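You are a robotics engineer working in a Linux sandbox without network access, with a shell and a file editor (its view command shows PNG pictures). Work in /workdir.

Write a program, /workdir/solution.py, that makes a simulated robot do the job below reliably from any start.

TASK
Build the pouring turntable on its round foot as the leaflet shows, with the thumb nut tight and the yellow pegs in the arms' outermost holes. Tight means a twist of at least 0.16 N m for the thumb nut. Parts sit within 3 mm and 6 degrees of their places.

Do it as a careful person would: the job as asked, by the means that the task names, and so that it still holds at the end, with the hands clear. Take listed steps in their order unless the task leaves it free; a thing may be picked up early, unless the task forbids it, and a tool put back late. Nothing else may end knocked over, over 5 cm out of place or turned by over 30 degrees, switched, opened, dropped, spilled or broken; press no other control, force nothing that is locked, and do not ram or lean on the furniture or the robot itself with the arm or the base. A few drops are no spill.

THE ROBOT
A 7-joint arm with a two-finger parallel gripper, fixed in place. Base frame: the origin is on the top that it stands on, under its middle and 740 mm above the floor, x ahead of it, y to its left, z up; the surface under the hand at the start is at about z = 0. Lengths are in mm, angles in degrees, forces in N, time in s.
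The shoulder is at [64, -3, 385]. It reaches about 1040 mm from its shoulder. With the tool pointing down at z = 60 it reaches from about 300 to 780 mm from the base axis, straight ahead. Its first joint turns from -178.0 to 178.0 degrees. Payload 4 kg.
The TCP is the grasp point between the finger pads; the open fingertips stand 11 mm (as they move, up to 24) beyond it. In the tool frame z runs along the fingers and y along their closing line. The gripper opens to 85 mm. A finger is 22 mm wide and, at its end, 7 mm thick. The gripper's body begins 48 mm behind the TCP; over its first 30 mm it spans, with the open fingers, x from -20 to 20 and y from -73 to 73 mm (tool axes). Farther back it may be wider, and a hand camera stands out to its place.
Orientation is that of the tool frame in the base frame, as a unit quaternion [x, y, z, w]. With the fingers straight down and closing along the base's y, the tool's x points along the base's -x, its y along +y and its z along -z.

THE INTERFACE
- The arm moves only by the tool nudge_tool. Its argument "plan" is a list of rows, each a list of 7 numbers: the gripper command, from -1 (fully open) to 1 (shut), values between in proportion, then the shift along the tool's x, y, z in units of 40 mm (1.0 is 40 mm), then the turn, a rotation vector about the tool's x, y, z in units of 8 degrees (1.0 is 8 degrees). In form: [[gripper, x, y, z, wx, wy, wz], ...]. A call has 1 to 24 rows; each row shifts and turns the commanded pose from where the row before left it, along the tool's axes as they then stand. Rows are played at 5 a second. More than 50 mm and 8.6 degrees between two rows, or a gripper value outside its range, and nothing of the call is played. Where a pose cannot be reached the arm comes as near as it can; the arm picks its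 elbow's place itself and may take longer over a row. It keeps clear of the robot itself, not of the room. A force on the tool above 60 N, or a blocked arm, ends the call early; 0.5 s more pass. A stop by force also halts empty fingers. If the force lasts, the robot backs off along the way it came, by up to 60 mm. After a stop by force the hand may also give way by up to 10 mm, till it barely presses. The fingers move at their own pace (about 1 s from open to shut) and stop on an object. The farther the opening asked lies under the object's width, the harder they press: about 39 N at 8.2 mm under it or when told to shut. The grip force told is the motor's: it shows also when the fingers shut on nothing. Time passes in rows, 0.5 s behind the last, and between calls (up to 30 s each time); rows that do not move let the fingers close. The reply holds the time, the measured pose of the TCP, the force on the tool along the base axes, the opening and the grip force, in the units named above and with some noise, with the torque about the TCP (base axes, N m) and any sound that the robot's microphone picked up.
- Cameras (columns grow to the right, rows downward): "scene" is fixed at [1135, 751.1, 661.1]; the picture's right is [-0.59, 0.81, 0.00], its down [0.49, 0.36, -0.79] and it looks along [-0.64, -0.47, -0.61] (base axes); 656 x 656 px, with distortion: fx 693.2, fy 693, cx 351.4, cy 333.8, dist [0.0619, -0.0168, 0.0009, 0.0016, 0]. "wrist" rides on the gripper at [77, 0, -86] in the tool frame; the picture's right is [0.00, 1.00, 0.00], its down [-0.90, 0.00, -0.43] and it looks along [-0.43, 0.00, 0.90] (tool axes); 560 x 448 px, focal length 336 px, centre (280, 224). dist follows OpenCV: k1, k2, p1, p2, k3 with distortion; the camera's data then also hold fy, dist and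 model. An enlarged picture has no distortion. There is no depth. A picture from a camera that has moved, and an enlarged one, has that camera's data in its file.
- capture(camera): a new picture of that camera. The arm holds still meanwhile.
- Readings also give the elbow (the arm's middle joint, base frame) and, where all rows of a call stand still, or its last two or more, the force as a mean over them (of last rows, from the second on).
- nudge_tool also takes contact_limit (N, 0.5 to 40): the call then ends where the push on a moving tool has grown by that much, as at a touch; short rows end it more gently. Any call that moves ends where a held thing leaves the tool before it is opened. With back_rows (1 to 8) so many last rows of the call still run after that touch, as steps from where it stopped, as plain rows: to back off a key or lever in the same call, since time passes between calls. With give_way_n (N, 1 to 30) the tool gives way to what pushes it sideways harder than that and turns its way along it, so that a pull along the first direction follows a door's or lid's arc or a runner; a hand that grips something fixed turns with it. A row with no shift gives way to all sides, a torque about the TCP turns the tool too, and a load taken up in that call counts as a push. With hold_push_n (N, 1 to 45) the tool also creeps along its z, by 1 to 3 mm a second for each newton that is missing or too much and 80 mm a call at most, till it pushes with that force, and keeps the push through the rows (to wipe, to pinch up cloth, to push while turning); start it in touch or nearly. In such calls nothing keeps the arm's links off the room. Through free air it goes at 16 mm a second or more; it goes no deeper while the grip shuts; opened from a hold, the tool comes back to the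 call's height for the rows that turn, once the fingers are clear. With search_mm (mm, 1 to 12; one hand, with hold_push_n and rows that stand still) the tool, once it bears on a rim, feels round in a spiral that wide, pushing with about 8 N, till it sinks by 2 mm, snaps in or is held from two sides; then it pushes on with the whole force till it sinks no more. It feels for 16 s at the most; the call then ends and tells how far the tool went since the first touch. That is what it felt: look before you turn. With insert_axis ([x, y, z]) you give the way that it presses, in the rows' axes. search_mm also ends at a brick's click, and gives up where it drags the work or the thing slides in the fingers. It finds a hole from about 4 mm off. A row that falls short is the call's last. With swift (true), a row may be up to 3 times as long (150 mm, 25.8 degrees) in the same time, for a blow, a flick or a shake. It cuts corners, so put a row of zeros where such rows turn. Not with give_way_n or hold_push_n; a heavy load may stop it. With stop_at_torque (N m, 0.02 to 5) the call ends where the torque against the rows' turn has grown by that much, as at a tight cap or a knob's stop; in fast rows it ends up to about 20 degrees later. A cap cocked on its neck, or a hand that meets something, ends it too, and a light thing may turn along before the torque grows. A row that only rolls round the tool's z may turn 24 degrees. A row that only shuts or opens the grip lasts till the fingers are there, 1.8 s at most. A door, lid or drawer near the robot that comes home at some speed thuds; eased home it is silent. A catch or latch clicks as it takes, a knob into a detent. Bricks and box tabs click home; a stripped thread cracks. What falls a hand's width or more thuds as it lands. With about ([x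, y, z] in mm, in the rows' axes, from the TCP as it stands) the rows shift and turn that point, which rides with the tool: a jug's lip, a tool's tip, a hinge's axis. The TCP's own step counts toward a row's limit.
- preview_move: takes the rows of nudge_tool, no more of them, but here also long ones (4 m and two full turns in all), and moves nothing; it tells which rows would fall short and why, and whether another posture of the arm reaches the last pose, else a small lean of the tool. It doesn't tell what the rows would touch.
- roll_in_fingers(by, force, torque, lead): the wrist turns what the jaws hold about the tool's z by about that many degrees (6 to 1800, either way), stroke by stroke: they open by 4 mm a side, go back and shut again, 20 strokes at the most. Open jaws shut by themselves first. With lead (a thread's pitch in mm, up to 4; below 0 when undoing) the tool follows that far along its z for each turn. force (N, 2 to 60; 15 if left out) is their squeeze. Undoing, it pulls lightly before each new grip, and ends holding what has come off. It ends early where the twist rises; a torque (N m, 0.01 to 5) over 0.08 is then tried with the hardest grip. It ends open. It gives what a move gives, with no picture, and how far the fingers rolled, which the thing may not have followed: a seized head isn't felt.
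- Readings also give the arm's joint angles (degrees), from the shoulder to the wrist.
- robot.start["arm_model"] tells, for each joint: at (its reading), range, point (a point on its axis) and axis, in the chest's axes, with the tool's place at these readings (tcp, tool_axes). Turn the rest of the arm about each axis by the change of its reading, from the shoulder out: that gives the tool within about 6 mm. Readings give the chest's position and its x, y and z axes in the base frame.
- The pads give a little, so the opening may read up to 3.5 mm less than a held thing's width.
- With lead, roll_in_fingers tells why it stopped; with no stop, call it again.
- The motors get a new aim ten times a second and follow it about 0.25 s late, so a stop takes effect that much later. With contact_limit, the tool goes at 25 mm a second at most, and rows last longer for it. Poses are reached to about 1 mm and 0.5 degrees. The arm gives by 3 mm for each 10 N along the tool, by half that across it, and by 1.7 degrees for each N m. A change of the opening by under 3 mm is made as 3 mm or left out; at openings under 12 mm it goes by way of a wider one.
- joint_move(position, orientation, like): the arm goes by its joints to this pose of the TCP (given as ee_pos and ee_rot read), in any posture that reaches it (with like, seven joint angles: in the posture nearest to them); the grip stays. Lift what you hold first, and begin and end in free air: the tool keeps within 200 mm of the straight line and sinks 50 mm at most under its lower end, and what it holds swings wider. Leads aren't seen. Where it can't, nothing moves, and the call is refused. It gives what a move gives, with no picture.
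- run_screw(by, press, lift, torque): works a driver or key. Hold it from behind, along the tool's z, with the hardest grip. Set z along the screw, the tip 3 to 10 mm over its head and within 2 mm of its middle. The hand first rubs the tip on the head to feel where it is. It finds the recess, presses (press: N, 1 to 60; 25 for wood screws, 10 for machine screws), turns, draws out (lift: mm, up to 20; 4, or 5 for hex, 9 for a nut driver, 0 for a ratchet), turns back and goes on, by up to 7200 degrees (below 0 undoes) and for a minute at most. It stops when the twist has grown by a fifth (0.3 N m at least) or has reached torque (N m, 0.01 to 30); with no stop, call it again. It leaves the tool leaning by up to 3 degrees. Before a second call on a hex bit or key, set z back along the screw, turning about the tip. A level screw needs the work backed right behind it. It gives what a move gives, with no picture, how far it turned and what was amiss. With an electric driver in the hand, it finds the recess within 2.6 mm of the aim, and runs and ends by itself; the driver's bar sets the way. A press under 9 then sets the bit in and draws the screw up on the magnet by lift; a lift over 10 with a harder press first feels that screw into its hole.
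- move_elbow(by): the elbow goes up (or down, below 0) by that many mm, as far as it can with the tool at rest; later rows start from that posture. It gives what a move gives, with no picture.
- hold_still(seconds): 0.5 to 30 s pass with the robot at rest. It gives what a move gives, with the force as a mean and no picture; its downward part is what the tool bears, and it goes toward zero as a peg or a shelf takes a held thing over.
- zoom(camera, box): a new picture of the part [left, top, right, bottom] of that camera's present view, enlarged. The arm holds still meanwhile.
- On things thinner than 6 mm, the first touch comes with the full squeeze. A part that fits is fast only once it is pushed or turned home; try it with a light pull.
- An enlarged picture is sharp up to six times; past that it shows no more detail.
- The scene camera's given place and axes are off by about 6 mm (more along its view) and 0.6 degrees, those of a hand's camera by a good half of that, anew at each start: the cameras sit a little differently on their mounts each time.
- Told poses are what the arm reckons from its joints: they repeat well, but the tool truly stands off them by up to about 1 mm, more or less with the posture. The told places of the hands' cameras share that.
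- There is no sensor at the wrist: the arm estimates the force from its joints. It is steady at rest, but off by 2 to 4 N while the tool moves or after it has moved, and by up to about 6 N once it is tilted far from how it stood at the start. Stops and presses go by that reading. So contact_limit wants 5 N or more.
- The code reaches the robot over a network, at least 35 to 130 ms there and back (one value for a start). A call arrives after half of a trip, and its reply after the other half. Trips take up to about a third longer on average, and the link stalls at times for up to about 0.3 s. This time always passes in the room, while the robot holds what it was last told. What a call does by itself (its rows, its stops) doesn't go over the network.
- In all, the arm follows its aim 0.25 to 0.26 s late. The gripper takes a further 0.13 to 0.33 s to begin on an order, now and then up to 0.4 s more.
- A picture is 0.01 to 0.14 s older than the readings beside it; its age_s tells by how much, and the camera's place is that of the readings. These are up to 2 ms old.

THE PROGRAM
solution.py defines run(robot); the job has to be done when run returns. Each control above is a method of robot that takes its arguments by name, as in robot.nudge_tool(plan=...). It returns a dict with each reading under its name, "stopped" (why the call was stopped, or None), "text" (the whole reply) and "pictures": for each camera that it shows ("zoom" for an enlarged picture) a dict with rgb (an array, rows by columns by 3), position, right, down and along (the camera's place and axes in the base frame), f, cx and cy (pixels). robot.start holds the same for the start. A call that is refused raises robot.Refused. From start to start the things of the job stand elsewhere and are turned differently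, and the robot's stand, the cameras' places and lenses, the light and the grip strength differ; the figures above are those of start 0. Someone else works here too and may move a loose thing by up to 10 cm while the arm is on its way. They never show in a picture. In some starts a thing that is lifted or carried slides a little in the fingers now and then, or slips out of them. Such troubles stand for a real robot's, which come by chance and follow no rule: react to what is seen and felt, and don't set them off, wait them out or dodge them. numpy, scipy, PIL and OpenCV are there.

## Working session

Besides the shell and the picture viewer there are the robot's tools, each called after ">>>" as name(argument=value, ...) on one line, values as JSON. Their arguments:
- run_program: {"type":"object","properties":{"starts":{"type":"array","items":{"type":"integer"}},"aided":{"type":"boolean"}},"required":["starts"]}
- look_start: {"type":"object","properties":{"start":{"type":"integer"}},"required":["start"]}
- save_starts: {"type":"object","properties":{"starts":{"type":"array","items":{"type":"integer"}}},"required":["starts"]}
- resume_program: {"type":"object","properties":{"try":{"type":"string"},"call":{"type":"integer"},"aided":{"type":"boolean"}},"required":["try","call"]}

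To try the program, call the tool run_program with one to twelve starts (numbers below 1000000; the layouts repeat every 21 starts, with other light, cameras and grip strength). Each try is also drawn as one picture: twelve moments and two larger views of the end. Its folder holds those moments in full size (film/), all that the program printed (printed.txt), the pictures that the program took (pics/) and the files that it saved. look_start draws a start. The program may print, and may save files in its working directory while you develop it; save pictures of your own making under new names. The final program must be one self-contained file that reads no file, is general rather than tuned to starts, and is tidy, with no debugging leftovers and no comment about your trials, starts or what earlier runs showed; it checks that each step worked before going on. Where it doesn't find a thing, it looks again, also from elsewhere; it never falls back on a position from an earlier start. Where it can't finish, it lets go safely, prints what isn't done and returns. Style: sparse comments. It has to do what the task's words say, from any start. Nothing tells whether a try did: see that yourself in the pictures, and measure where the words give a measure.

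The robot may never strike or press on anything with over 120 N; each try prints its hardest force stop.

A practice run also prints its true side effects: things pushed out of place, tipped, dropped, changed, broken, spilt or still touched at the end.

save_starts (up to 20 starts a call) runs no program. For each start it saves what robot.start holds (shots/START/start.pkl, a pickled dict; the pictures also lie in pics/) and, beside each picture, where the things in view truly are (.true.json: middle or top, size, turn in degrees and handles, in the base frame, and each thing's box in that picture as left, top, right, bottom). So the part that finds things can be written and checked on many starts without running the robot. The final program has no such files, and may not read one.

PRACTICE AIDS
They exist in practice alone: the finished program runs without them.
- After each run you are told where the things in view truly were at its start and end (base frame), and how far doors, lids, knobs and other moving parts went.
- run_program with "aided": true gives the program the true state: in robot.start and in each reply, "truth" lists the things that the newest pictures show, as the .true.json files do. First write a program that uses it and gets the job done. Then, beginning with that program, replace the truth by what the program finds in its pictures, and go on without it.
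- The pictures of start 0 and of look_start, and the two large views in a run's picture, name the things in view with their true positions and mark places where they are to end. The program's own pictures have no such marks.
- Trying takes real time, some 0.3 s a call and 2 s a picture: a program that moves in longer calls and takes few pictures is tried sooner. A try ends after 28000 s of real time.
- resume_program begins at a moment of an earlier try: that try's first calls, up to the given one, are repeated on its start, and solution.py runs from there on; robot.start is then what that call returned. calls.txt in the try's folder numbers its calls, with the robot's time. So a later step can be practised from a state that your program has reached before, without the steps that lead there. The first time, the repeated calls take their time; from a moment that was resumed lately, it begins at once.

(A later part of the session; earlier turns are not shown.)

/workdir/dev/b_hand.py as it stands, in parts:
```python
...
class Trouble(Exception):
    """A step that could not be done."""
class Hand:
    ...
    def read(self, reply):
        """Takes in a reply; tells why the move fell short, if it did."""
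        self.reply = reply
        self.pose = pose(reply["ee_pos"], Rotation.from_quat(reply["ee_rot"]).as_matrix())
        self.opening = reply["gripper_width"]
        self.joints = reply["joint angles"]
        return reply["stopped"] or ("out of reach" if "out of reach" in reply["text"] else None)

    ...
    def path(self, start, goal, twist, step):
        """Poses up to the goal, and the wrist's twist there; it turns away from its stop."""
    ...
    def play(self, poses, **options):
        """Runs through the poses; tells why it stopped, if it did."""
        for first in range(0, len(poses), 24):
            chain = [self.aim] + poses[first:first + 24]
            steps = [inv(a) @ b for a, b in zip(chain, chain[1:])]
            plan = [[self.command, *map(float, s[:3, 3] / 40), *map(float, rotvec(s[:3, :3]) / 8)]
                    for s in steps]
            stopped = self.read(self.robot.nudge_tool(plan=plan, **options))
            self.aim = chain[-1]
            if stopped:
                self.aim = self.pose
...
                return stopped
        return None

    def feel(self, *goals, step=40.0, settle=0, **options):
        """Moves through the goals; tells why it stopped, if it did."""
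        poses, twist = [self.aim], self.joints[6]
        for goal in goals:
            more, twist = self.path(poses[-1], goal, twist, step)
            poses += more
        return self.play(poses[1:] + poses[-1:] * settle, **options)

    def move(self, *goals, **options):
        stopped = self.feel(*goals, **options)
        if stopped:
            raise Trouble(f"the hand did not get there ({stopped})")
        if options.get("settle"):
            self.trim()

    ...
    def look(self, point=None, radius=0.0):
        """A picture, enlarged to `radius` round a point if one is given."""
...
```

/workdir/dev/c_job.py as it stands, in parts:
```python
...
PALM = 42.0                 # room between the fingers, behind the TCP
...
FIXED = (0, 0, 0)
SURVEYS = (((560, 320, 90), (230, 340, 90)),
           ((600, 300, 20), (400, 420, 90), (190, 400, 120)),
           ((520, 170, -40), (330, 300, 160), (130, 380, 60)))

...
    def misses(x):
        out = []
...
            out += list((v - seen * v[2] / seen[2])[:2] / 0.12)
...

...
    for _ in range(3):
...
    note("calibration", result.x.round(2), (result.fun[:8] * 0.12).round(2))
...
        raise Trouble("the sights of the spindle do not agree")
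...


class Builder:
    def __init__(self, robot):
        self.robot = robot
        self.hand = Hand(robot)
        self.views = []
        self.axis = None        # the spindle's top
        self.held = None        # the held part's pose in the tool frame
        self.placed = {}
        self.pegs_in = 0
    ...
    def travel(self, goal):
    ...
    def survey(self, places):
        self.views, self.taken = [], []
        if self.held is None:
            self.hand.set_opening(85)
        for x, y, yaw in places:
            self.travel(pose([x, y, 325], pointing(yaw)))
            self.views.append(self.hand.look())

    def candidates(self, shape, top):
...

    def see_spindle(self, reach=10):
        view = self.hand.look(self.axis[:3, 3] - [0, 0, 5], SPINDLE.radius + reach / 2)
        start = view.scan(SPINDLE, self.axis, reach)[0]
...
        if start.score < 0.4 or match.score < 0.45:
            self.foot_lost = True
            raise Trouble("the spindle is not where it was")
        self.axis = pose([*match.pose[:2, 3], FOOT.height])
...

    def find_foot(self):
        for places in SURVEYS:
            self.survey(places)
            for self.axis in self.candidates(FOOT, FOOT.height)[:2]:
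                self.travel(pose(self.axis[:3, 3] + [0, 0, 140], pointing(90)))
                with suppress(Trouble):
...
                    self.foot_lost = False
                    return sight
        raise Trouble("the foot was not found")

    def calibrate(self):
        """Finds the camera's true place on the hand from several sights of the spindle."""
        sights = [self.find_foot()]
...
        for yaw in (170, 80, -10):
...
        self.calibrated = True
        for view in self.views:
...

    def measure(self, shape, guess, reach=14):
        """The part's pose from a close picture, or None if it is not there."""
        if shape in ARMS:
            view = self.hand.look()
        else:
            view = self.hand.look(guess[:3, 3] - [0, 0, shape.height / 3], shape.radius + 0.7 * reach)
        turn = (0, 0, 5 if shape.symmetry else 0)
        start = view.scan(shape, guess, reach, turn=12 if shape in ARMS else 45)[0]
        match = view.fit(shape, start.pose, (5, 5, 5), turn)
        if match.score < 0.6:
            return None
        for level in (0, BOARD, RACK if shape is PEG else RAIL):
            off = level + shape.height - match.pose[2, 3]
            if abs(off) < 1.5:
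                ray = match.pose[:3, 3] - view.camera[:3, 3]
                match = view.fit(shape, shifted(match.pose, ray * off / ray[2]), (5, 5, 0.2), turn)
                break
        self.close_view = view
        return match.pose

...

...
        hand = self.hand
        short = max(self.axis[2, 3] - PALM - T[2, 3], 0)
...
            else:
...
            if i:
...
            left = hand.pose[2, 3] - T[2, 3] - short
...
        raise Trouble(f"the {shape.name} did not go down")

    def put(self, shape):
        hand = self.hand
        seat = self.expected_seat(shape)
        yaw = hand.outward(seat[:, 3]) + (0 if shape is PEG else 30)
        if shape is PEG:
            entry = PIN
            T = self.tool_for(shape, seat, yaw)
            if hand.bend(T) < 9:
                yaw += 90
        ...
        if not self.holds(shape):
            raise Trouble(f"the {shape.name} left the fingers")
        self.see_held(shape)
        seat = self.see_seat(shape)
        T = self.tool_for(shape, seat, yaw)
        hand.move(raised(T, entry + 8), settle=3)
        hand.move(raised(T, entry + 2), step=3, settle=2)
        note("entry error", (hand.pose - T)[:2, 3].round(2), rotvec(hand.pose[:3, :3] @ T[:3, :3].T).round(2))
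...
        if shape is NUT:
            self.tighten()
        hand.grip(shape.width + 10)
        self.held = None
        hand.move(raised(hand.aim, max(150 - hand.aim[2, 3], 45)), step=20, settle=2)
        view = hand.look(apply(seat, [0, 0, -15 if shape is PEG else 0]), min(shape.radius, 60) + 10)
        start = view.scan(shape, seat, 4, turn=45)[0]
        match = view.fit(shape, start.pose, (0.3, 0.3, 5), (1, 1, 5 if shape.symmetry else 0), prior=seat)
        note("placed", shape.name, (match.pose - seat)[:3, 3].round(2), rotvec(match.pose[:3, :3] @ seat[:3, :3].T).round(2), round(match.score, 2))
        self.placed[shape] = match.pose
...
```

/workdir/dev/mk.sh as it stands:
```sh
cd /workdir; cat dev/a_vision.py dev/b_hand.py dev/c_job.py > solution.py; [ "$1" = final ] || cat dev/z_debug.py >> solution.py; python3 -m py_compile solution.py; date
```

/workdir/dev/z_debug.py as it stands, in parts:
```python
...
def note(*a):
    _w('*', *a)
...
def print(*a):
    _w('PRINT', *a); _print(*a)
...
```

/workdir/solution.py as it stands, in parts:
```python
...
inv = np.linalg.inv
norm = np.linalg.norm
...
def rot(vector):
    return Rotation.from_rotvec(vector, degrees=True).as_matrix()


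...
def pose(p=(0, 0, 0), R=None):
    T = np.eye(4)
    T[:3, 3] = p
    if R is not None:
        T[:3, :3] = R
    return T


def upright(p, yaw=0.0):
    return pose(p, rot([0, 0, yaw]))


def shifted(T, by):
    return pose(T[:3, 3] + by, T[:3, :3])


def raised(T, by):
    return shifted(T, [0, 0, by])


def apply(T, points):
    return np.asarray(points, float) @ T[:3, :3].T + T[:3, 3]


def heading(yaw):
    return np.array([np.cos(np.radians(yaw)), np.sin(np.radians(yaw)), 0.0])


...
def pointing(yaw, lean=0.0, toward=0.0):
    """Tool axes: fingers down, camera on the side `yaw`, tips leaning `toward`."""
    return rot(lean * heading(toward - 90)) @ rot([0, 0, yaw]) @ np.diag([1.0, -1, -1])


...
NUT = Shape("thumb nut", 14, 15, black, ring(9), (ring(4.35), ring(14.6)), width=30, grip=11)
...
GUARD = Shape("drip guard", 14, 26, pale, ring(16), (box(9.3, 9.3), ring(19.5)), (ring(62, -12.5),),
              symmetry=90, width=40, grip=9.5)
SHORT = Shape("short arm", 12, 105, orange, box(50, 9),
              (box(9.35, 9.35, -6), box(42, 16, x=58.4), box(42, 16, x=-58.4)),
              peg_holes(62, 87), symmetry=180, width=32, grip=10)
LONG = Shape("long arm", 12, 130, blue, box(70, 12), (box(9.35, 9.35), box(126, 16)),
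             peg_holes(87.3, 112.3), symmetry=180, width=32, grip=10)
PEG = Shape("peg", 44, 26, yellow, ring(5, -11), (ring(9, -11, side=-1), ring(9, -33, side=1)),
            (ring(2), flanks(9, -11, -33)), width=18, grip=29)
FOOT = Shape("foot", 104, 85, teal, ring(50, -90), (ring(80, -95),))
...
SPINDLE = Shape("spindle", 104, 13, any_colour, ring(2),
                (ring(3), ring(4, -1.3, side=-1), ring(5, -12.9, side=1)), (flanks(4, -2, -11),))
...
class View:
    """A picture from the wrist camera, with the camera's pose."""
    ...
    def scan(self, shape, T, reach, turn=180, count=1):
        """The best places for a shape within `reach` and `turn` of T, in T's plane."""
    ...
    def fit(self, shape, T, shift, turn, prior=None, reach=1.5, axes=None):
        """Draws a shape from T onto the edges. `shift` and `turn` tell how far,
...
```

```bash
cd /workdir; python3 - <<'E'
s=open('/workdir/dev/b_hand.py').read()
old=s[s.index('            self.aim = self.pose if stopped or'):s.index('    def feel(')]
new='''            self.aim = chain[-1]
            if stopped:
                self.aim = self.pose
                if "row's line" in stopped:
                    way = chain[-1][:3, 3] - chain[0][:3, 3]
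                    row = min(chain, key=lambda T: norm(T[:3, 3] - self.pose[:3, 3]))
                    self.aim = shifted(row, way * (way @ (self.pose - row)[:3, 3]) / max(way @ way, 1e-6))
                return stopped
        return None

'''
s=s.replace(old,new)
open('/workdir/dev/b_hand.py','w').write(s)

s=open('/workdir/dev/c_job.py').read()
old=s[s.index("    def see_spindle"):s.index("    def measure(")]
new='''    def see_spindle(self, reach=10):
        view = self.hand.look(self.axis[:3, 3] - [0, 0, 5], SPINDLE.radius + reach / 2)
        start = view.scan(SPINDLE, self.axis, reach)[0]
        match = view.fit(SPINDLE, start.pose, (9, 9, 0 if self.calibrated else 6), FIXED, reach=0.8)
        if start.score < 0.4 or match.score < 0.45:
            self.foot_lost = True
            raise Trouble("the spindle is not where it was")
        self.axis = pose([*match.pose[:2, 3], FOOT.height])
        return view, apply(inv(view.camera), match.pose[:3, 3])

    def find_foot(self):
        for places in SURVEYS:
            self.survey(places)
            for self.axis in self.candidates(FOOT, FOOT.height)[:2]:
                self.travel(pose(self.axis[:3, 3] + [0, 0, 140], pointing(90)))
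                with suppress(Trouble):
                    sight = self.see_spindle(18)
                    self.foot_lost = False
                    return sight
        raise Trouble("the foot was not found")

    def calibrate(self):
        """Finds the camera's true place on the hand from several sights of the spindle."""
        sights = [self.find_foot()]
        axis = self.axis
        for yaw in (170, 80, -10):
            self.axis = axis
            self.travel(pose(axis[:3, 3] + [0, 0, 35], pointing(yaw)))
            sights.append(self.see_spindle(18))
        self.hand.mount_error, self.axis = locate_camera(sights, axis)
        self.calibrated = True
        for view in self.views:
            view.camera = view.told @ self.hand.mount_error

'''
s=s.replace(old,new)
s=s.replace('''class Builder:''','''def locate_camera(sights, axis):
    """The camera's error on its mount and the spindle's top, from views and where each shows that top."""
    def misses(x):
        out = []
        for view, seen in sights:
            v = apply(inv(view.told @ pose(x[:3], rot(x[3:6]))), x[6:])
            out += list((v - seen * v[2] / seen[2])[:2] / 0.12)
        return np.r_[out, x[:3] / [3.5, 3.5, 7], x[3:6] / 0.35, (x[8] - FOOT.height) / 0.4]

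    x = np.r_[np.zeros(6), axis[:3, 3]]
    for _ in range(3):
        x = least_squares(misses, x).x
        for i, (view, _) in enumerate(sights):
            view.camera = view.told @ pose(x[:3], rot(x[3:6]))
            top = view.fit(SPINDLE, pose(x[6:]), (5, 5, 0), FIXED, reach=0.8).pose
            sights[i] = view, apply(inv(view.camera), top[:3, 3])
    result = least_squares(misses, x)
    note("calibration", result.x.round(2), (result.fun[:8] * 0.12).round(2))
    if abs(result.fun[:2 * len(sights)]).max() > 3:
        raise Trouble("the sights of the spindle do not agree")
    return pose(result.x[:3], rot(result.x[3:6])), pose(result.x[6:])


class Builder:''')
old=s[s.index('        short = max(self.axis[2, 3] - PALM'):s.index('        if shape is NUT:\n            self.tighten')]
new='''        seat = self.lower(shape, seat, T)
'''
s=s.replace(old,new)
s=s.replace('''    def put(self, shape):''','''    def lower(self, shape, seat, T):
        """Lowers the held part till it rests on its seat. Where it catches, it is
        lifted a little and turned or shifted. Tells the seat as it was taken."""
        hand = self.hand
        short = max(self.axis[2, 3] - PALM - T[2, 3], 0)
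        for i in range(9):
            if shape in (GUARD, SHORT, LONG, PEG):
                change = pose(0.45 * (i > 0) * heading(135 * i))
            else:
                change = upright([0, 0, 0], (i + 1) // 2 * (-1) ** i * 10.5)
            goal = seat @ change @ inv(seat) @ T
            if i:
                clear = hand.pose[2, 3] - T[2, 3] + 5
                hand.move(raised(hand.aim, 5), raised(goal, clear), step=3, settle=2)
            stopped = hand.feel(raised(goal, short or -2), step=4, settle=1, contact_limit=6)
            left = hand.pose[2, 3] - T[2, 3] - short
            note("down", shape.name, i, "left", (hand.pose - goal)[:3, 3].round(2), "short", round(short, 1), bool(stopped))
            if left < (10 if shape is NUT else 1.5):
                return seat @ change
        raise Trouble(f"the {shape.name} did not go down")

    def put(self, shape):''')
open('/workdir/dev/c_job.py','w').write(s)
E
sh dev/mk.sh final; cat > dev/t2.py <<'E'
import sys,pickle; sys.path.insert(0,'/workdir')
import solution as S
from solution import *
np.set_printoptions(suppress=True,linewidth=200,precision=2)
S.note=print
for run in ('007_start4','007_start0'):
    sights=[]
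    for n in (3,4,5,6):
        d=pickle.load(open(f'/workdir/runs/{run}/v{n:03d}.pkl','rb')); v=View(d['picture'],d['camera'],d['opening']); v.told=d['told']
        g=pose([*d['tool'][:2,3],104]); st=v.scan(SPINDLE,g,18)[0]; m=v.fit(SPINDLE,st.pose,(9,9,6),FIXED,reach=.8)
        print(n,st.score,m.pose[:3,3],m.score); sights.append((v,apply(inv(v.camera),m.pose[:3,3])))
    M,A=locate_camera(sights,g)
    for v,_ in sights:
        m=v.fit(SPINDLE,A,(9,9,6),FIXED,reach=.8); print(m.pose[:3,3],m.score)
E
python3 dev/t2.py; sh dev/mk.sh
```

```text
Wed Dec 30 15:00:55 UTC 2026
3 0.8071601986885071 [402.86 224.63 112.  ] 1.0
4 0.6223935484886169 [406.91 225.93 103.58] 0.746875
5 0.6774129867553711 [401.37 216.41 102.1 ] 0.7671875
6 0.6149865388870239 [392.44 223.97 101.44] 0.7375
calibration [ -2.74  -2.76   9.53   0.21   0.1    0.17 400.6  224.52 104.04] [ 0.01 -0.01 -0.03  0.08 -0.05 -0.11  0.07  0.03]
[400.62 224.07 102.67] 1.0
[401.18 224.46 102.88] 0.99375
[400.46 223.63 102.94] 0.940625
[399.7 224.8 102.6] 1.0
3 0.9651097059249878 [439.35 213.03 104.55] 0.984375
4 0.8889552354812622 [436.19 214.15 104.47] 0.9421875
5 0.9440743923187256 [439.79 212.12 104.53] 0.9703125
6 0.9404835104942322 [437.78 208.49 104.63] 0.99375
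calibration [ -2.86   0.75   2.2   -0.1    0.1    0.09 436.97 211.34 104.  ] [ 0.01  0.01 -0.01 -0.02  0.01  0.   -0.02  0.01]
[436.97 210.94 102.84] 0.984375
[437.58 211.26 102.9 ] 0.95625
[436.88 210.7  102.89] 0.9625
[436.38 211.41 103.  ] 0.99375
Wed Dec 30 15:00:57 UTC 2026
```

>>> run_program(starts=[0,4,9,15])

```text
start 0: the program ran to its end; ended at 204 s after 124 calls; force stops 0; side effects: none; picture: runs/012_start0/film.png
truly, at the start (base frame, mm): turntable foot middle [437.0, 211.0, 52.0], turned 170.0 degrees; brass spacer middle [273.0, 385.0, 15.0], turned 171.0 degrees; thrust bearing middle [262.0, 316.0, 15.0], turned 171.0 degrees; turntable hub middle [248.0, 227.0, 27.0], turned -169.0 degrees; drip guard middle [121.0, 251.0, 16.0], turned -179.0 degrees; short turntable arm middle [774.0, 273.0, 15.0], turned -74.0 degrees; long turntable arm middle [851.0, 295.0, 15.0], turned -74.0 degrees; steel washer middle [188.0, 403.0, 19.0], turned 171.0 degrees; canvas peg middle [658.0, 334.0, 34.0], turned -164.0 degrees; canvas peg middle [674.0, 277.0, 34.0], turned -164.0 degrees; canvas peg middle [690.0, 219.0, 34.0], turned -164.0 degrees; canvas peg middle [707.0, 161.0, 34.0], turned -164.0 degrees; thumb nut middle [103.0, 401.0, 16.0], turned 171.0 degrees; parts board middle [174.0, 299.0, 9.0], turned 171.0 degrees
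truly, at the end (base frame, mm): turntable foot middle [437.0, 211.0, 52.0], turned 170.0 degrees; turntable hub middle [436.0, 211.0, 69.0], turned -148.0 degrees; drip guard middle [436.0, 212.0, 68.0], turned 123.0 degrees; short turntable arm middle [784.0, 270.0, 15.0], turned -77.0 degrees; long turntable arm middle [851.0, 295.0, 15.0], turned -74.0 degrees; steel washer middle [188.0, 403.0, 19.0], turned 171.0 degrees; canvas peg middle [658.0, 334.0, 34.0], turned -164.0 degrees; canvas peg middle [674.0, 277.0, 34.0], turned -164.0 degrees; canvas peg middle [690.0, 219.0, 34.0], turned -164.0 degrees; canvas peg middle [707.0, 161.0, 34.0], turned -164.0 degrees; thumb nut middle [103.0, 401.0, 16.0], turned 171.0 degrees; parts board middle [764.0, 270.0, 12.0], turned -164.0 degrees
short arm: the hand did not get there (stopped in row 4: the held thing left the tool; the commanded pose is now the measured one)
short arm: the hand did not get there (out of reach)
short arm: the hand did not get there (out of reach)
short arm: the hand did not get there (out of reach)
short arm: the hand did not get there (out of reach)
short arm: the hand did not get there (out of reach)
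Not done: the short arm is not in place

start 4: the program ran to its end; ended at 560 s after 237 calls; force stops 0; side effects: none; picture: runs/012_start4/film.png
truly, at the start (base frame, mm): turntable foot middle [401.0, 225.0, 52.0], turned 174.0 degrees; brass spacer middle [226.0, 415.0, 15.0], turned -180.0 degrees; thrust bearing middle [226.0, 345.0, 15.0], turned -180.0 degrees; turntable hub middle [227.0, 255.0, 27.0], turned -160.0 degrees; drip guard middle [97.0, 260.0, 16.0], turned -170.0 degrees; short turntable arm middle [747.0, 258.0, 15.0], turned -95.0 degrees; long turntable arm middle [827.0, 251.0, 15.0], turned -95.0 degrees; steel washer middle [139.0, 420.0, 19.0], turned -180.0 degrees; canvas peg middle [661.0, 355.0, 34.0], turned 175.0 degrees; canvas peg middle [655.0, 296.0, 34.0], turned 175.0 degrees; canvas peg middle [650.0, 236.0, 34.0], turned 175.0 degrees; canvas peg middle [645.0, 176.0, 34.0], turned 175.0 degrees; thumb nut middle [56.0, 405.0, 16.0], turned -180.0 degrees; turntable leaflet middle [459.0, -76.0, 133.0], turned 177.0 degrees
truly, at the end (base frame, mm): turntable foot middle [401.0, 225.0, 52.0], turned 174.0 degrees; drip guard middle [402.0, 225.0, 68.0], turned -133.0 degrees; short turntable arm middle [402.0, 225.0, 81.0], turned -134.0 degrees; long turntable arm middle [401.0, 224.0, 81.0], turned 136.0 degrees; steel washer middle [401.0, 224.0, 89.0], turned -116.0 degrees; canvas peg middle [482.0, 147.0, 98.0], turned 164.0 degrees; canvas peg middle [321.0, 302.0, 98.0], turned -153.0 degrees; canvas peg middle [462.0, 287.0, 98.0], turned -171.0 degrees; canvas peg middle [342.0, 163.0, 98.0], turned -172.0 degrees; thumb nut middle [401.0, 225.0, 99.0], turned 161.0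 degrees; turntable leaflet middle [459.0, -76.0, 133.0], turned 177.0 degrees; parts board middle [738.0, 258.0, 12.0], turned 175.0 degrees; parts board middle [141.0, 315.0, 9.0], turned -180.0 degrees
drip guard: the fingers missed the drip guard

start 9: the program ran to its end; ended at 589 s after 248 calls; force stops 0; side effects: none; picture: runs/012_start9/film.png
truly, at the start (base frame, mm): turntable foot middle [412.0, 269.0, 52.0], turned 156.0 degrees; brass spacer middle [235.0, 393.0, 15.0], turned 171.0 degrees; thrust bearing middle [224.0, 324.0, 15.0], turned 171.0 degrees; turntable hub middle [210.0, 235.0, 27.0], turned -169.0 degrees; drip guard middle [83.0, 260.0, 16.0], turned -179.0 degrees; short turntable arm middle [749.0, 315.0, 15.0], turned -90.0 degrees; long turntable arm middle [829.0, 315.0, 15.0], turned -90.0 degrees; steel washer middle [150.0, 411.0, 19.0], turned 171.0 degrees; canvas peg middle [654.0, 405.0, 34.0], turned -180.0 degrees; canvas peg middle [654.0, 345.0, 34.0], turned -180.0 degrees; canvas peg middle [654.0, 285.0, 34.0], turned -180.0 degrees; canvas peg middle [655.0, 225.0, 34.0], turned -180.0 degrees; thumb nut middle [65.0, 409.0, 16.0], turned 171.0 degrees; turntable leaflet middle [467.0, 0.0, 133.0], turned -177.0 degrees; parts board middle [136.0, 307.0, 9.0], turned 171.0 degrees; parts board middle [739.0, 315.0, 12.0], turned -180.0 degrees
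truly, at the end (base frame, mm): turntable foot middle [412.0, 269.0, 52.0], turned 156.0 degrees; drip guard middle [412.0, 269.0, 68.0], turned 180.0 degrees; short turntable arm middle [412.0, 270.0, 81.0], turned -90.0 degrees; long turntable arm middle [412.0, 270.0, 81.0], turned 179.0 degrees; steel washer middle [411.0, 269.0, 89.0], turned -112.0 degrees; canvas peg middle [524.0, 269.0, 98.0], turned 176.0 degrees; canvas peg middle [300.0, 270.0, 98.0], turned -162.0 degrees; canvas peg middle [412.0, 356.0, 98.0], turned -160.0 degrees; canvas peg middle [412.0, 183.0, 98.0], turned -174.0 degrees; thumb nut middle [412.0, 269.0, 99.0], turned -94.0 degrees; turntable leaflet middle [467.0, 0.0, 133.0], turned -177.0 degrees; parts board middle [739.0, 315.0, 12.0], turned -180.0 degrees
peg: the hand did not get there (out of reach)

start 15: the program ran to its end; ended at 337 s after 205 calls; force stops 0; side effects: none; picture: runs/012_start15/film.png
truly, at the start (base frame, mm): turntable foot middle [466.0, 225.0, 52.0], turned 173.0 degrees; brass spacer middle [257.0, 396.0, 15.0], turned 172.0 degrees; thrust bearing middle [247.0, 327.0, 15.0], turned 172.0 degrees; turntable hub middle [235.0, 238.0, 27.0], turned -168.0 degrees; drip guard middle [107.0, 260.0, 16.0], turned -178.0 degrees; short turntable arm middle [783.0, 282.0, 15.0], turned -80.0 degrees; long turntable arm middle [862.0, 296.0, 15.0], turned -80.0 degrees; steel washer middle [171.0, 413.0, 19.0], turned 172.0 degrees; canvas peg middle [674.0, 354.0, 34.0], turned -170.0 degrees; canvas peg middle [684.0, 295.0, 34.0], turned -170.0 degrees; canvas peg middle [695.0, 236.0, 34.0], turned -170.0 degrees; canvas peg middle [706.0, 177.0, 34.0], turned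 -170.0 degrees; thumb nut middle [87.0, 409.0, 16.0], turned 172.0 degrees; turntable leaflet middle [493.0, -71.0, 133.0], turned -165.0 degrees; parts board middle [773.0, 280.0, 12.0], turned -170.0 degrees
truly, at the end (base frame, mm): turntable foot middle [466.0, 225.0, 52.0], turned 173.0 degrees; drip guard middle [466.0, 224.0, 68.0], turned 162.0 degrees; short turntable arm middle [466.0, 224.0, 81.0], turned -107.0 degrees; long turntable arm middle [466.0, 225.0, 81.0], turned 164.0 degrees; steel washer middle [332.0, 321.0, 2.0], turned -125.0 degrees; canvas peg middle [674.0, 354.0, 34.0], turned -170.0 degrees; canvas peg middle [706.0, 177.0, 34.0], turned -170.0 degrees; thumb nut middle [87.0, 409.0, 16.0], turned 172.0 degrees; parts board middle [159.0, 309.0, 9.0], turned 172.0 degrees; turntable leaflet middle [493.0, -71.0, 133.0], turned -165.0 degrees
thrust bearing: the fingers missed the thrust bearing
drip guard: the hand did not get there (stopped in row 3: the held thing left the tool; the commanded pose is now the measured one)
steel washer: the hand did not get there (stopped in row 11: the held thing left the tool; the commanded pose is now the measured one)
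steel washer: the fingers missed the steel washer
steel washer: the fingers missed the steel washer
steel washer: the fingers missed the steel washer
steel washer: the fingers missed the steel washer
steel washer: the fingers missed the steel washer
Not done: the steel washer is not in place
```

```bash
cd /workdir; for s in 4 9; do echo == $s; grep -E '^\*|PRINT' runs/012_start$s/log.txt | cut -c1-150; done
```

```text
== 4
* calibration [ -2.78  -3.21   8.64   0.05   0.09   0.11 400.52 224.42 104.04] [ 0.01  0.   -0.    0.13 -0.12 -0.14  0.11  0.  ]
* picked brass spacer 22.8 [ 0.58 -0.45  0.22] lean 0.0 bend 20.7
* held brass spacer expected [ 0.2   0.   14.43] moved [ 0.72  0.13 -0.63] [-0.04 -0.01 -0.  ] 0.95
* entry error [-0.    0.03] [-0.16 -0.07  0.1 ]
* down brass spacer 0 left [-0.3   0.43  7.9 ] short 8.2 False
* placed brass spacer [-0.37 -0.25  0.64] [ 0.21 -0.02  0.  ] 0.78
* picked thrust bearing 35.1 [-0.48 -0.09  0.26] lean 0.0 bend 10.6
* held thrust bearing expected [ 0.27  0.   14.51] moved [ 0.21  0.21 -0.22] [ 0.01 -0.01  0.  ] 0.99
* entry error [-0.47  0.01] [-0.17 -0.01  0.13]
* down thrust bearing 0 left [ 0.13  0.41 48.02] short 0 True
* down thrust bearing 1 left [ 0.68  0.33 47.92] short 0 True
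* down thrust bearing 2 left [-0.15  0.18  0.22] short 0 True
* placed thrust bearing [-0.23  0.17  0.07] [-0.25  0.14 -0.  ] 0.81
* picked hub 18.0 [ 0.09  0.07 -0.5 ] lean 6.0 bend 9.4
* held hub expected [-2.23  0.    4.07] moved [-0.89  0.14  1.15] [-0.01 -0.06  0.52] 0.81
* entry error [-0.09  0.54] [ 0.05 -0.09  0.25]
* down hub 0 left [-0.39 -0.66 37.83] short 0 True
* down hub 1 left [ 0.27 -0.79 38.43] short 0 True
* down hub 2 left [ 0.28 -1.01 23.03] short 0 True
* down hub 3 left [-0.14 -0.71 29.03] short 0 True
* down hub 4 left [ 0.15 -0.83 27.93] short 0 True
* down hub 5 left [-0.68 -0.12 -1.17] short 0 False
* placed hub [-0.46  0.42  0.21] [-0.64  0.52 -0.04] 0.85
* picked drip guard 0.0 [ 0.03  0.31 -0.24] lean 9.5 bend 9.4
PRINT drip guard: the fingers missed the drip guard
* picked drip guard 39.9 [0.08 0.26 0.12] lean 5.0 bend 9.4
* held drip guard expected [-1.16  0.   13.31] moved [-0.87  0.16  1.77] [ 0.   -0.01 -0.14] 0.54
* shank [0.06 0.56 0.03] -0.04
* entry error [ 0.2  -0.12] [ 0.09 -0.03  0.1 ]
* down drip guard 0 left [ 0.6  -0.32  0.53] short 0 False
* placed drip guard [0.02 0.35 1.17] [-0.82 -0.42  0.33] 0.64
* picked short arm 32.1 [ 0.24 -0.23  0.06] lean 0.5 bend 71.9
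* held short arm expected [32.24  0.   13.73] moved [0.01 0.2  0.46] [ 0.01 -0.01 -0.14] 0.94
* shank [ 0.15 -0.07 -0.31] 0.02
* entry error [-0.05  0.11] [ 0.1  -0.13 -0.04]
* down short arm 0 left [ 0.15  0.41 -0.37] short 0 True
* placed short arm [-0.81 -0.94  0.16] [-0.56  0.11 -0.36] 0.59
* picked long arm 32.4 [-0.03 -0.28 -0.27] lean 2.5 bend 69.8
* held long arm expected [32.43  0.   14.1 ] moved [ 0.06  0.5  -0.49] [ 0.01 -0.   -0.49] 0.88
* shank [ 0.3   0.38 -0.22] -0.02
* entry error [-0.33 -0.39] [ 0.09  0.06 -0.14]
* down long arm 0 left [-0.03 -0.19  0.3 ] short 0 True
* placed long arm [-0.4   0.06 -0.49] [ 0.12 -0.11 -0.82] 0.94
* picked steel washer 28.5 [ 0.05 -0.27 -0.  ] lean 0.0 bend 18.3
* held steel washer expected [-0.01  0.   20.52] moved [-0.17  0.2  -0.22] [-0.01 -0.01  0.  ] 0.96
* entry error [-0.66 -0.55] [ 0.15 -0.15  0.03]
* down steel washer 0 left [ 0.04 -0.15  0.  ] short 0 True
* placed steel washer [-0.41 -0.11 -0.07] [-0.11  0.02  0.  ] 0.92
* picked thumb nut 30.0 [-0.34  0.29  0.21] lean 0.0 bend 14.2
* held thumb nut expected [-0.33  0.   12.93] moved [0.11 0.21 0.02] [-0.02 -0.02 -0.  ] 0.93
* entry error [-0.13  0.04] [ 0.21 -0.11  0.14]
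* down thumb nut 0 left [-0.33 -0.26  7.15] short 0 True
* placed thumb nut [-0.45  0.1   0.55] [-0.78 -0.56 -0.  ] 0.88
* picked peg 18.0 [0.33 0.   0.08] lean 0.0 bend 47.9
* held peg expected [-0.32  0.   -4.62] moved [-0.63  0.24  0.48] [-0.   -0.01  0.  ] 0.65
* entry error [ 0.01 -0.62] [ 0.01 -0.02  0.01]
* down peg 0 left [-0.49  0.08 -1.65] short 0 False
* placed peg [-0.28  0.42 -0.42] [-0.24  0.25  0.  ] 0.98
* picked peg 17.7 [-0.5   0.56  0.52] lean 0.0 bend 52.3
* held peg expected [ 0.25  0.   -4.18] moved [0.2  0.13 0.03] [ 0.02 -0.02 -0.  ] 0.83
* entry error [0.31 0.14] [-0.34  0.07  0.02]
* down peg 0 left [-0.29  0.24 -1.65] short 0 False
* placed peg [-0.43  0.52  0.22] [-0.27  0.21  0.  ] 0.95
* picked peg 18.0 [-0.13  0.15  0.09] lean 0.0 bend 58.3
* held peg expected [ 0.04  0.   -4.61] moved [0.22 0.07 0.04] [-0.   -0.01  0.  ] 0.82
* entry error [0.21 0.24] [0.03 0.1  0.06]
* down peg 0 left [ 0.11 -0.06 -2.43] short 0 False
* placed peg [ 0.32 -0.27  0.1 ] [-0.37  0.07 -0.  ] 0.98
* picked peg 18.0 [-0.42 -0.19 -0.65] lean 0.0 bend 66.6
* held peg expected [ 0.44  0.   -5.35] moved [ 0.54  0.18 -0.07] [-0.01 -0.    0.  ] 0.82
* entry error [ 0.41 -0.23] [ 0.13  0.07 -0.24]
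* down peg 0 left [ 0.11 -0.33 -1.68] short 0 False
* placed peg [ 0.09  0.01 -0.46] [-0.15  0.11 -0.  ] 0.98
== 9
* calibration [ -0.88  -3.03  -3.33   0.13   0.09   0.05 411.52 269.24 104.  ] [ 0.01 -0.01 -0.07 -0.02  0.07 -0.06 -0.01  0.08]
* picked brass spacer 22.7 [-0.02  0.6  -0.26] lean 0.0 bend 18.1
* held brass spacer expected [-0.56  0.   13.93] moved [0.53 0.12 0.04] [0.   0.02 0.  ] 0.96
* entry error [ 0.39 -0.63] [0.02 0.34 0.12]
* down brass spacer 0 left [ 0.49 -0.23  8.22] short 8.0 False
* placed brass spacer [-0.61  0.11 -0.29] [-0.05  0.2  -0.  ] 0.77
* picked thrust bearing 33.9 [0.38 0.2  0.07] lean 1.0 bend 9.4
* held thrust bearing expected [-0.5   0.   14.32] moved [-0.02  0.08  0.01] [-0.03  0.01  0.  ] 0.96
* entry error [ 0.67 -0.09] [0.09 0.   0.26]
* down thrust bearing 0 left [ 0.37  0.01 15.98] short 0 True
* down thrust bearing 1 left [-0.07  0.06 -0.02] short 0 True
* placed thrust bearing [0.5  0.65 1.41] [-0.28  1.38 -0.  ] 0.61
* picked hub 17.9 [0.39 0.1  0.29] lean 9.5 bend 9.6
* held hub expected [-3.15  0.    5.66] moved [-1.01  0.17  1.29] [ 0.01 -0.05 -0.65] 0.73
* entry error [ 0.48 -0.49] [-0.2  -0.31 -0.08]
* down hub 0 left [-0.02 -0.79 38.02] short 0 True
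* down hub 1 left [ 0.54 -0.39 39.02] short 0 True
* down hub 2 left [-0.06 -1.3  -1.28] short 0 True
* placed hub [0.01 0.05 0.21] [ 0.79 -0.11 -0.97] 0.77
* picked drip guard 39.7 [-0.3  -0.39  0.02] lean 9.5 bend 9.1
* held drip guard expected [-1.02  0.   14.03] moved [1.1  0.06 0.99] [ 0.   -0.05 -1.29] 0.45
* shank [-0.17  0.37 -0.08] 0.16
* entry error [0.13 0.52] [-0.04  0.13 -0.08]
* down drip guard 0 left [ 0.33 -0.38 28.07] short 0 True
* down drip guard 1 left [ 0.03 -0.85 27.67] short 0 True
* down drip guard 2 left [-0.12 -0.09 27.67] short 0 True
* down drip guard 3 left [ 0.46  0.82 13.77] short 0 True
* down drip guard 4 left [ 0.21  1.67 12.17] short 0 True
* down drip guard 5 left [0.62 0.79 2.27] short 0 True
* down drip guard 6 left [0.38 0.94 1.37] short 0 True
* placed drip guard [0.14 0.08 1.  ] [-1.01  0.18 -0.73] 0.84
* picked short arm 32.3 [ 0.31 -0.09  0.66] lean 5.0 bend 67.0
* held short arm expected [32.23  0.   16.86] moved [ 0.61 -0.36 -0.84] [ 0.01 -0.01 -1.46] 0.7
* shank [-0.46 -0.49  0.02] -0.67
* entry error [0.17 0.33] [ 0.07  0.04 -0.03]
* down short arm 0 left [0.07 0.03 1.59] short 0 True
* down short arm 1 left [0.48 0.25 1.59] short 0 True
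* down short arm 2 left [0.72 0.41 1.69] short 0 True
* down short arm 3 left [1.1  0.81 1.39] short 0 True
* placed short arm [ 0.96  0.25 -1.31] [-0.06  0.55 -1.38] 0.88
* picked long arm 32.0 [ 0.85 -0.03  0.04] lean 2.5 bend 69.7
* held long arm expected [32.13  0.   14.45] moved [0.49 0.11 0.05] [ 0.01 -0.   -0.32] 0.89
* shank [ 0.03 -0.12 -0.16] 0.01
* entry error [ 0.48 -0.14] [ 0.01 -0.16 -0.26]
* down long arm 0 left [0.48 0.26 0.2 ] short 0 False
* placed long arm [ 0.33  0.75 -1.31] [ 0.19  0.07 -0.03] 0.97
* picked steel washer 28.5 [-0.72 -0.07  0.27] lean 0.0 bend 17.4
* held steel washer expected [ 0.67  0.   20.8 ] moved [-0.06  0.1   0.33] [0.01 0.01 0.  ] 0.94
* entry error [ 0.3  -0.17] [0.08 0.01 0.1 ]
* down steel washer 0 left [ 0.1   0.13 -0.62] short 0 False
* placed steel washer [-0.23 -0.09 -0.35] [-0.01  0.15  0.  ] 0.94
* picked thumb nut 29.6 [0.15 0.42 0.82] lean 0.0 bend 15.0
* held thumb nut expected [-0.44  0.   13.54] moved [-0.26  0.12  0.47] [0.01 0.   0.  ] 0.88
* entry error [-0.07 -0.04] [-0.26 -0.09  0.11]
* down thumb nut 0 left [-0.07  0.16  9.49] short 0 True
* placed thumb nut [ 0.15  0.24 -0.7 ] [-0.32 -0.12  0.  ] 0.89
* picked peg 17.9 [-0.02 -0.08 -0.02] lean 0.0 bend 52.5
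* held peg expected [ 0.06  0.   -4.72] moved [-0.31  0.15  0.55] [0.03 0.   0.  ] 0.6
* entry error [ 0.32 -0.32] [-0.18 -0.26  0.14]
* down peg 0 left [-0.08  0.28 -1.73] short 0 False
* placed peg [ 0.01  0.12 -1.41] [ 0.1  -0.13 -0.  ] 0.98
* picked peg 17.6 [0.1  0.28 0.07] lean 0.0 bend 57.2
* held peg expected [-0.21  0.   -4.63] moved [-0.34  0.05  0.36] [ 0.02  0.01 -0.  ] 0.66
* entry error [0.23 0.39] [ 0.02  0.07 -0.06]
* down peg 0 left [ 0.13 -0.01 -1.93] short 0 False
* placed peg [ 0.13 -0.07 -0.18] [-0.05  0.14 -0.  ] 0.96
* picked peg 17.9 [-0.38 -0.23 -0.08] lean 0.0 bend 63.8
* held peg expected [ 0.45  0.   -4.78] moved [-0.21  0.2   0.34] [0.02 0.02 0.  ] 0.64
* entry error [0.32 0.17] [0.25 0.22 0.35]
* down peg 0 left [-0.38 -0.33 -2.16] short 0 False
* placed peg [ 0.05 -0.04 -0.18] [-0.    0.17 -0.  ] 0.97
PRINT peg: the hand did not get there (out of reach)
* picked peg 17.9 [-0.63  0.01 -0.64] lean 0.0 bend 74.1
* held peg expected [ 0.52  0.   -5.34] moved [0.21 0.11 0.21] [0.01 0.01 0.  ] 0.58
* entry error [ 0.18 -0.01] [-0.08 -0.12  0.06]
* down peg 0 left [-0.12 -0.01 -2.07] short 0 False
* placed peg [-0.12  0.25  0.18] [ 0.02  0.2  -0.  ] 0.99
```

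```bash
cd /workdir; for s in 0 15; do echo == $s; grep -E '^\*|PRINT' runs/012_start$s/log.txt | cut -c1-150; done; grep -n -A28 'picked short' runs/012_start0/log.txt | cut -c1-250
```

```text
== 0
* calibration [ -2.93   0.84   2.56  -0.07   0.13   0.1  437.   211.33 104.01] [ 0.01  0.   -0.04  0.    0.03 -0.05  0.    0.05]
* picked brass spacer 22.8 [0.35 0.12 0.62] lean 0.0 bend 19.7
* held brass spacer expected [-0.28  0.   14.82] moved [-0.33 -0.    0.86] [-0.01  0.02  0.  ] 0.96
* entry error [0.28 0.45] [ 0.21  0.1  -0.31]
* down brass spacer 0 left [-0.02 -0.15 61.22] short 6.3 True
* down brass spacer 1 left [-0.11 -0.08  5.62] short 6.3 False
* placed brass spacer [ 0.17 -0.12 -0.99] [-0.14 -0.    0.  ] 0.73
* picked thrust bearing 35.3 [0.28 0.6  0.31] lean 0.0 bend 9.4
* held thrust bearing expected [-0.66  0.   14.55] moved [-0.18 -0.    0.97] [-0.04  0.01 -0.  ] 0.97
* entry error [ 0.19 -0.37] [ 0.22  0.23 -0.05]
* down thrust bearing 0 left [ 0.69 -0.27 47.88] short 0 True
* down thrust bearing 1 left [ 0.27  0.12 -1.32] short 0 True
* placed thrust bearing [ 0.49  0.48 -0.3 ] [-2.04  2.2  -0.  ] 0.57
* picked hub 18.0 [ 0.18  0.22 -0.69] lean 7.0 bend 9.3
* held hub expected [-2.7   0.    4.14] moved [-1.56 -0.01  2.29] [ 0.01  0.04 -0.16] 0.79
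* entry error [ 0.15 -0.04] [ 0.07  0.17 -0.16]
* down hub 0 left [ 0.55 -0.74 37.64] short 0 True
* down hub 1 left [ 0.09  0.29 38.24] short 0 True
* down hub 2 left [-0.05 -0.41 37.84] short 0 True
* down hub 3 left [ 0.11 -0.03 38.14] short 0 True
* down hub 4 left [ 0.67 -0.21 38.34] short 0 True
* down hub 5 left [-0.37  0.29 39.64] short 0 True
* down hub 6 left [ 0.47 -0.35 37.64] short 0 True
* down hub 7 left [-1.53 -0.18 -1.96] short 0 True
* placed hub [0.09 0.71 0.42] [ 0.59 -0.5  -0.28] 0.72
* picked drip guard 40.1 [-0.39 -0.21  0.59] lean 10.5 bend 10.0
* held drip guard expected [-1.13  0.   14.82] moved [-0.3  -0.    0.89] [0.   0.03 0.16] 0.58
* shank [-0.13  0.43 -0.24] 0.2
* entry error [0.06 0.26] [-0.03 -0.03 -0.14]
* down drip guard 0 left [-0.24  0.76 -0.58] short 0 False
* placed drip guard [-0.26  0.52 -0.23] [-0.5   0.32  0.43] 0.74
* picked short arm 32.9 [-0.26 -0.53  0.59] lean 8.0 bend 63.9
PRINT short arm: the hand did not get there (stopped in row 4: the held thing left the tool; the commanded pose is now the measured one)
PRINT short arm: the hand did not get there (out of reach)
PRINT short arm: the hand did not get there (out of reach)
PRINT short arm: the hand did not get there (out of reach)
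PRINT short arm: the hand did not get there (out of reach)
PRINT short arm: the hand did not get there (out of reach)
PRINT Not done: the short arm is not in place
== 15
* calibration [ -2.87   1.78  -5.01   0.05  -0.04   0.01 465.86 224.92 103.98] [ 0.   -0.01 -0.02  0.12 -0.08 -0.13  0.1   0.02]
* picked brass spacer 22.8 [ 0.15 -0.25 -0.5 ] lean 0.0 bend 20.3
* held brass spacer expected [ 0.14  0.   13.7 ] moved [-0.12  0.18  1.43] [0.01 0.01 0.  ] 0.94
* entry error [0.19 0.21] [-0.02 -0.05  0.08]
* down brass spacer 0 left [0.09 0.31 6.27] short 6.9 False
* placed brass spacer [ 0.14  0.01 -0.25] [ 0.11 -0.18  0.  ] 0.63
* picked thrust bearing 0.0 [ 0.27 -0.14 -0.13] lean 0.0 bend 9.7
PRINT thrust bearing: the fingers missed the thrust bearing
* picked thrust bearing 34.8 [0.34 0.13 0.72] lean 0.0 bend 18.8
* held thrust bearing expected [-0.19  0.   14.97] moved [ 0.24  0.18 -0.23] [-0.02 -0.01  0.  ] 0.96
* entry error [-0.41 -0.09] [-0.11 -0.06 -0.09]
* down thrust bearing 0 left [ 0.69  0.11 48.26] short 0 True
* down thrust bearing 1 left [ 0.27 -0.42  0.26] short 0 True
* placed thrust bearing [0.63 0.37 2.08] [-1.67  1.14  0.  ] 0.52
* picked hub 18.0 [ 0.24  0.33 -0.05] lean 7.5 bend 9.7
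* held hub expected [-2.86  0.    4.89] moved [-0.45  0.13  1.1 ] [-0.02 -0.02  0.05] 0.81
* entry error [-0.35 -0.51] [-0.08  0.08 -0.07]
* down hub 0 left [-0.35 -0.71 -1.21] short 0 False
* placed hub [-0.23  0.04  0.05] [-0.56  0.19  0.01] 0.82
* picked drip guard 40.0 [-0.02  0.69  0.02] lean 9.5 bend 9.7
PRINT drip guard: the hand did not get there (stopped in row 3: the held thing left the tool; the commanded pose is now the measured one)
* picked drip guard 40.0 [ 0.06  0.24 -0.06] lean 10.0 bend 10.0
* held drip guard expected [-1.75  0.   14.17] moved [-0.2   0.14 -0.21] [-0.01  0.01 -0.11] 0.6
* shank [ 0.13  0.31 -0.01] -0.27
* entry error [0.04 0.09] [ 0.12 -0.15 -0.1 ]
* down drip guard 0 left [0.34 0.29 0.48] short 0 False
* placed drip guard [0.23 0.25 0.91] [-0.54  0.3  -0.03] 0.76
* picked short arm 32.9 [ 0.01 -0.16  0.02] lean 9.5 bend 62.2
* held short arm expected [32.33  0.   17.84] moved [ 0.56 -0.34  0.51] [0.36 5.21 0.09] 0.44
* shank [ 0.04  0.21 -0.31] -0.21
* entry error [-0.14 -0.7 ] [-0.07 -0.05 -0.09]
* down short arm 0 left [0.06 0.8  2.45] short 0 True
* down short arm 1 left [0.75 0.41 1.15] short 0 True
* placed short arm [ 0.19 -0.84  0.02] [0.05 0.29 0.33] 0.8
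* picked long arm 32.9 [-0.06  0.02  0.36] lean 6.5 bend 66.2
* held long arm expected [32.15  0.   16.34] moved [-0.01  0.73  0.36] [ 0.   -0.   -0.07] 0.87
* shank [-0.24 -0.31 -0.23] -0.95
* entry error [ 0.37 -0.13] [-0.02 -0.15 -0.21]
* down long arm 0 left [0.07 0.67 9.07] short 0 True
* down long arm 1 left [-0.45 -0.14  6.07] short 0 True
* down long arm 2 left [ 0.14 -0.67  0.97] short 0 True
* placed long arm [-0.01  0.13 -2.01] [0.38 0.45 0.12] 0.93
* picked steel washer 28.3 [-0.41  0.61  0.42] lean 0.0 bend 18.5
PRINT steel washer: the hand did not get there (stopped in row 11: the held thing left the tool; the commanded pose is now the measured one)
* picked steel washer 0.0 [0.12 0.13 0.49] lean 0.0 bend 16.8
PRINT steel washer: the fingers missed the steel washer
* picked steel washer 0.0 [0.01 0.54 0.01] lean 0.0 bend 16.0
PRINT steel washer: the fingers missed the steel washer
* picked steel washer 0.0 [-0.52  1.   -0.11] lean 0.0 bend 16.8
PRINT steel washer: the fingers missed the steel washer
* picked steel washer 0.0 [ 0.07 -0.03  0.36] lean 0.0 bend 16.8
PRINT steel washer: the fingers missed the steel washer
* picked steel washer 0.0 [0.12 0.42 0.06] lean 0.0 bend 16.1
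PRINT steel washer: the fingers missed the steel washer
PRINT Not done: the steel washer is not in place
206:* picked short arm 32.9 [-0.26 -0.53  0.59] lean 8.0 bend 63.9
207-  >> t 162.8 [780.0, 240.5, 59.7] yaw 106 F [-0.4, -1.4, -0.7] w 32.9 j [20, 80, 14, 25, -15, 67, 91] 
208-  >> t 164.4 [767.9, 237.4, 174.2] yaw 103 F [0.1, -0.6, -1.1] w 0.0 j [22, 70, 16, 29, -16, 74, 89] !! ['stopped in row 4: the held thing left the tool; the commanded pose is now the measured one']
209-PRINT short arm: the hand did not get there (stopped in row 4: the held thing left the tool; the commanded pose is now the measured one)
210-  >> t 165.9 [767.9, 237.5, 174.4] yaw 103 F [-0.1, -1.0, 0.3] w 42.5 j [22, 70, 16, 29, -16, 74, 89] 
211-  >> t 166.7 [767.6, 237.8, 175.4] yaw 103 F [-0.4, -1.0, 0.5] w 42.5 j [22, 70, 16, 29, -16, 74, 89] 
212-  >> t 169.7 [765.4, 236.9, 296.1] yaw 103 F [-0.2, -1.2, 0.5] w 85.2 j [18, 71, 19, 2, -19, 98, 84] !! ['out of reach, approached as far as the arm can: row 4 (row 4: joint 4 at its end (1 is at the shoulder); short by 29.0 mm and 0.0 degrees)']
213-PRINT short arm: the hand did not get there (out of reach)
214-  >> t 170.5 [765.4, 236.9, 296.2] yaw 103 F [0.0, -1.3, 0.5] w 85.2 j [18, 71, 19, 2, -19, 98, 84] 
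215-  >> t 171.2 [765.4, 237.0, 296.1] yaw 103 F [-0.1, -1.2, 0.5] w 85.2 j [18, 71, 19, 2, -19, 98, 84] 
216-  >> t 172.5 [764.3, 236.4, 305.8] yaw 103 F [-0.4, -2.2, -0.2] w 85.2 j [18, 70, 21, 2, -20, 99, 84] !! ['out of reach, approached as far as the arm can: row 1 (row 1: joint 4 at its end (1 is at the shoulder); short by 20.0 mm and 0.0 degrees)'
217-PRINT short arm: the hand did not get there (out of reach)
218-  >> t 173.3 [764.2, 236.4, 305.6] yaw 103 F [-0.6, -2.2, -0.4] w 85.2 j [18, 70, 21, 2, -20, 99, 84] 
219-  >> t 174.0 [764.2, 236.4, 305.7] yaw 103 F [-0.2, -2.3, -0.4] w 85.2 j [18, 70, 21, 2, -20, 99, 84] 
220-  >> t 175.1 [763.0, 235.7, 314.6] yaw 103 F [-0.3, -2.4, 0.5] w 85.2 j [19, 70, 23, 2, -23, 99, 84] !! ['out of reach, approached as far as the arm can: row 1 (row 1: joint 4 at its end (1 is at the shoulder); short by 10.0 mm and 0.0 degrees)']
221-PRINT short arm: the hand did not get there (out of reach)
222-  >> t 175.8 [763.0, 235.6, 314.1] yaw 103 F [1.2, -2.2, 0.1] w 85.2 j [19, 70, 23, 2, -23, 99, 84] 
223-  >> t 176.6 [763.0, 235.6, 314.3] yaw 103 F [1.3, -2.0, 0.1] w 85.2 j [19, 70, 23, 2, -23, 99, 84] 
224-  >> t 179.5 [559.4, 319.6, 325.5] yaw 90 F [-0.1, -1.1, 1.0] w 85.2 j [51, 46, 43, 59, -29, 83, 75] 
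225-  [v25 t=179.5 real=162 off=[0.55 0.38 0.23] noise=0.072 light=136]
226-  >> t 183.4 [230.8, 340.6, 325.6] yaw 90 F [1.1, -0.7, 1.0] w 85.2 j [76, 15, 16, 105, -4, 60, 31] 
227-  [v26 t=183.4 real=165 off=[ 0.76  0.31 -0.1 ] noise=0.072 light=139]
228-    scan v25 short arm: [784. 270.  21.]@-76=0.77 [788. 238.  21.]@-76=0.47
229-    scan v26 short arm: [246. -18.  21.]@-90=0.06 [336. -20.  21.]@76=0.06
230-  >> t 189.3 [759.3, 241.0, 324.3] yaw 103 F [-0.9, -0.7, 0.8] w 85.2 j [19, 69, 13, 1, -13, 100, 84] !! ['out of reach, approached as far as the arm can: row 15 (row 15: joint 4 at its end (1 is at the shoulder); short by 28.0 mm and 1.0 degrees
231-PRINT short arm: the hand did not get there (out of reach)
232-  >> t 190.0 [759.2, 241.2, 324.4] yaw 103 F [-1.1, -0.8, 1.0] w 85.2 j [19, 69, 13, 1, -13, 100, 84] 
233-  >> t 190.8 [759.2, 241.2, 324.5] yaw 103 F [-1.1, -0.8, 0.8] w 85.2 j [19, 69, 13, 1, -13, 100, 84] 
234-  >> t 193.6 [560.3, 320.6, 324.8] yaw 90 F [1.3, -1.0, 1.1] w 85.2 j [40, 43, 17, 58, -11, 80, 64] 
```

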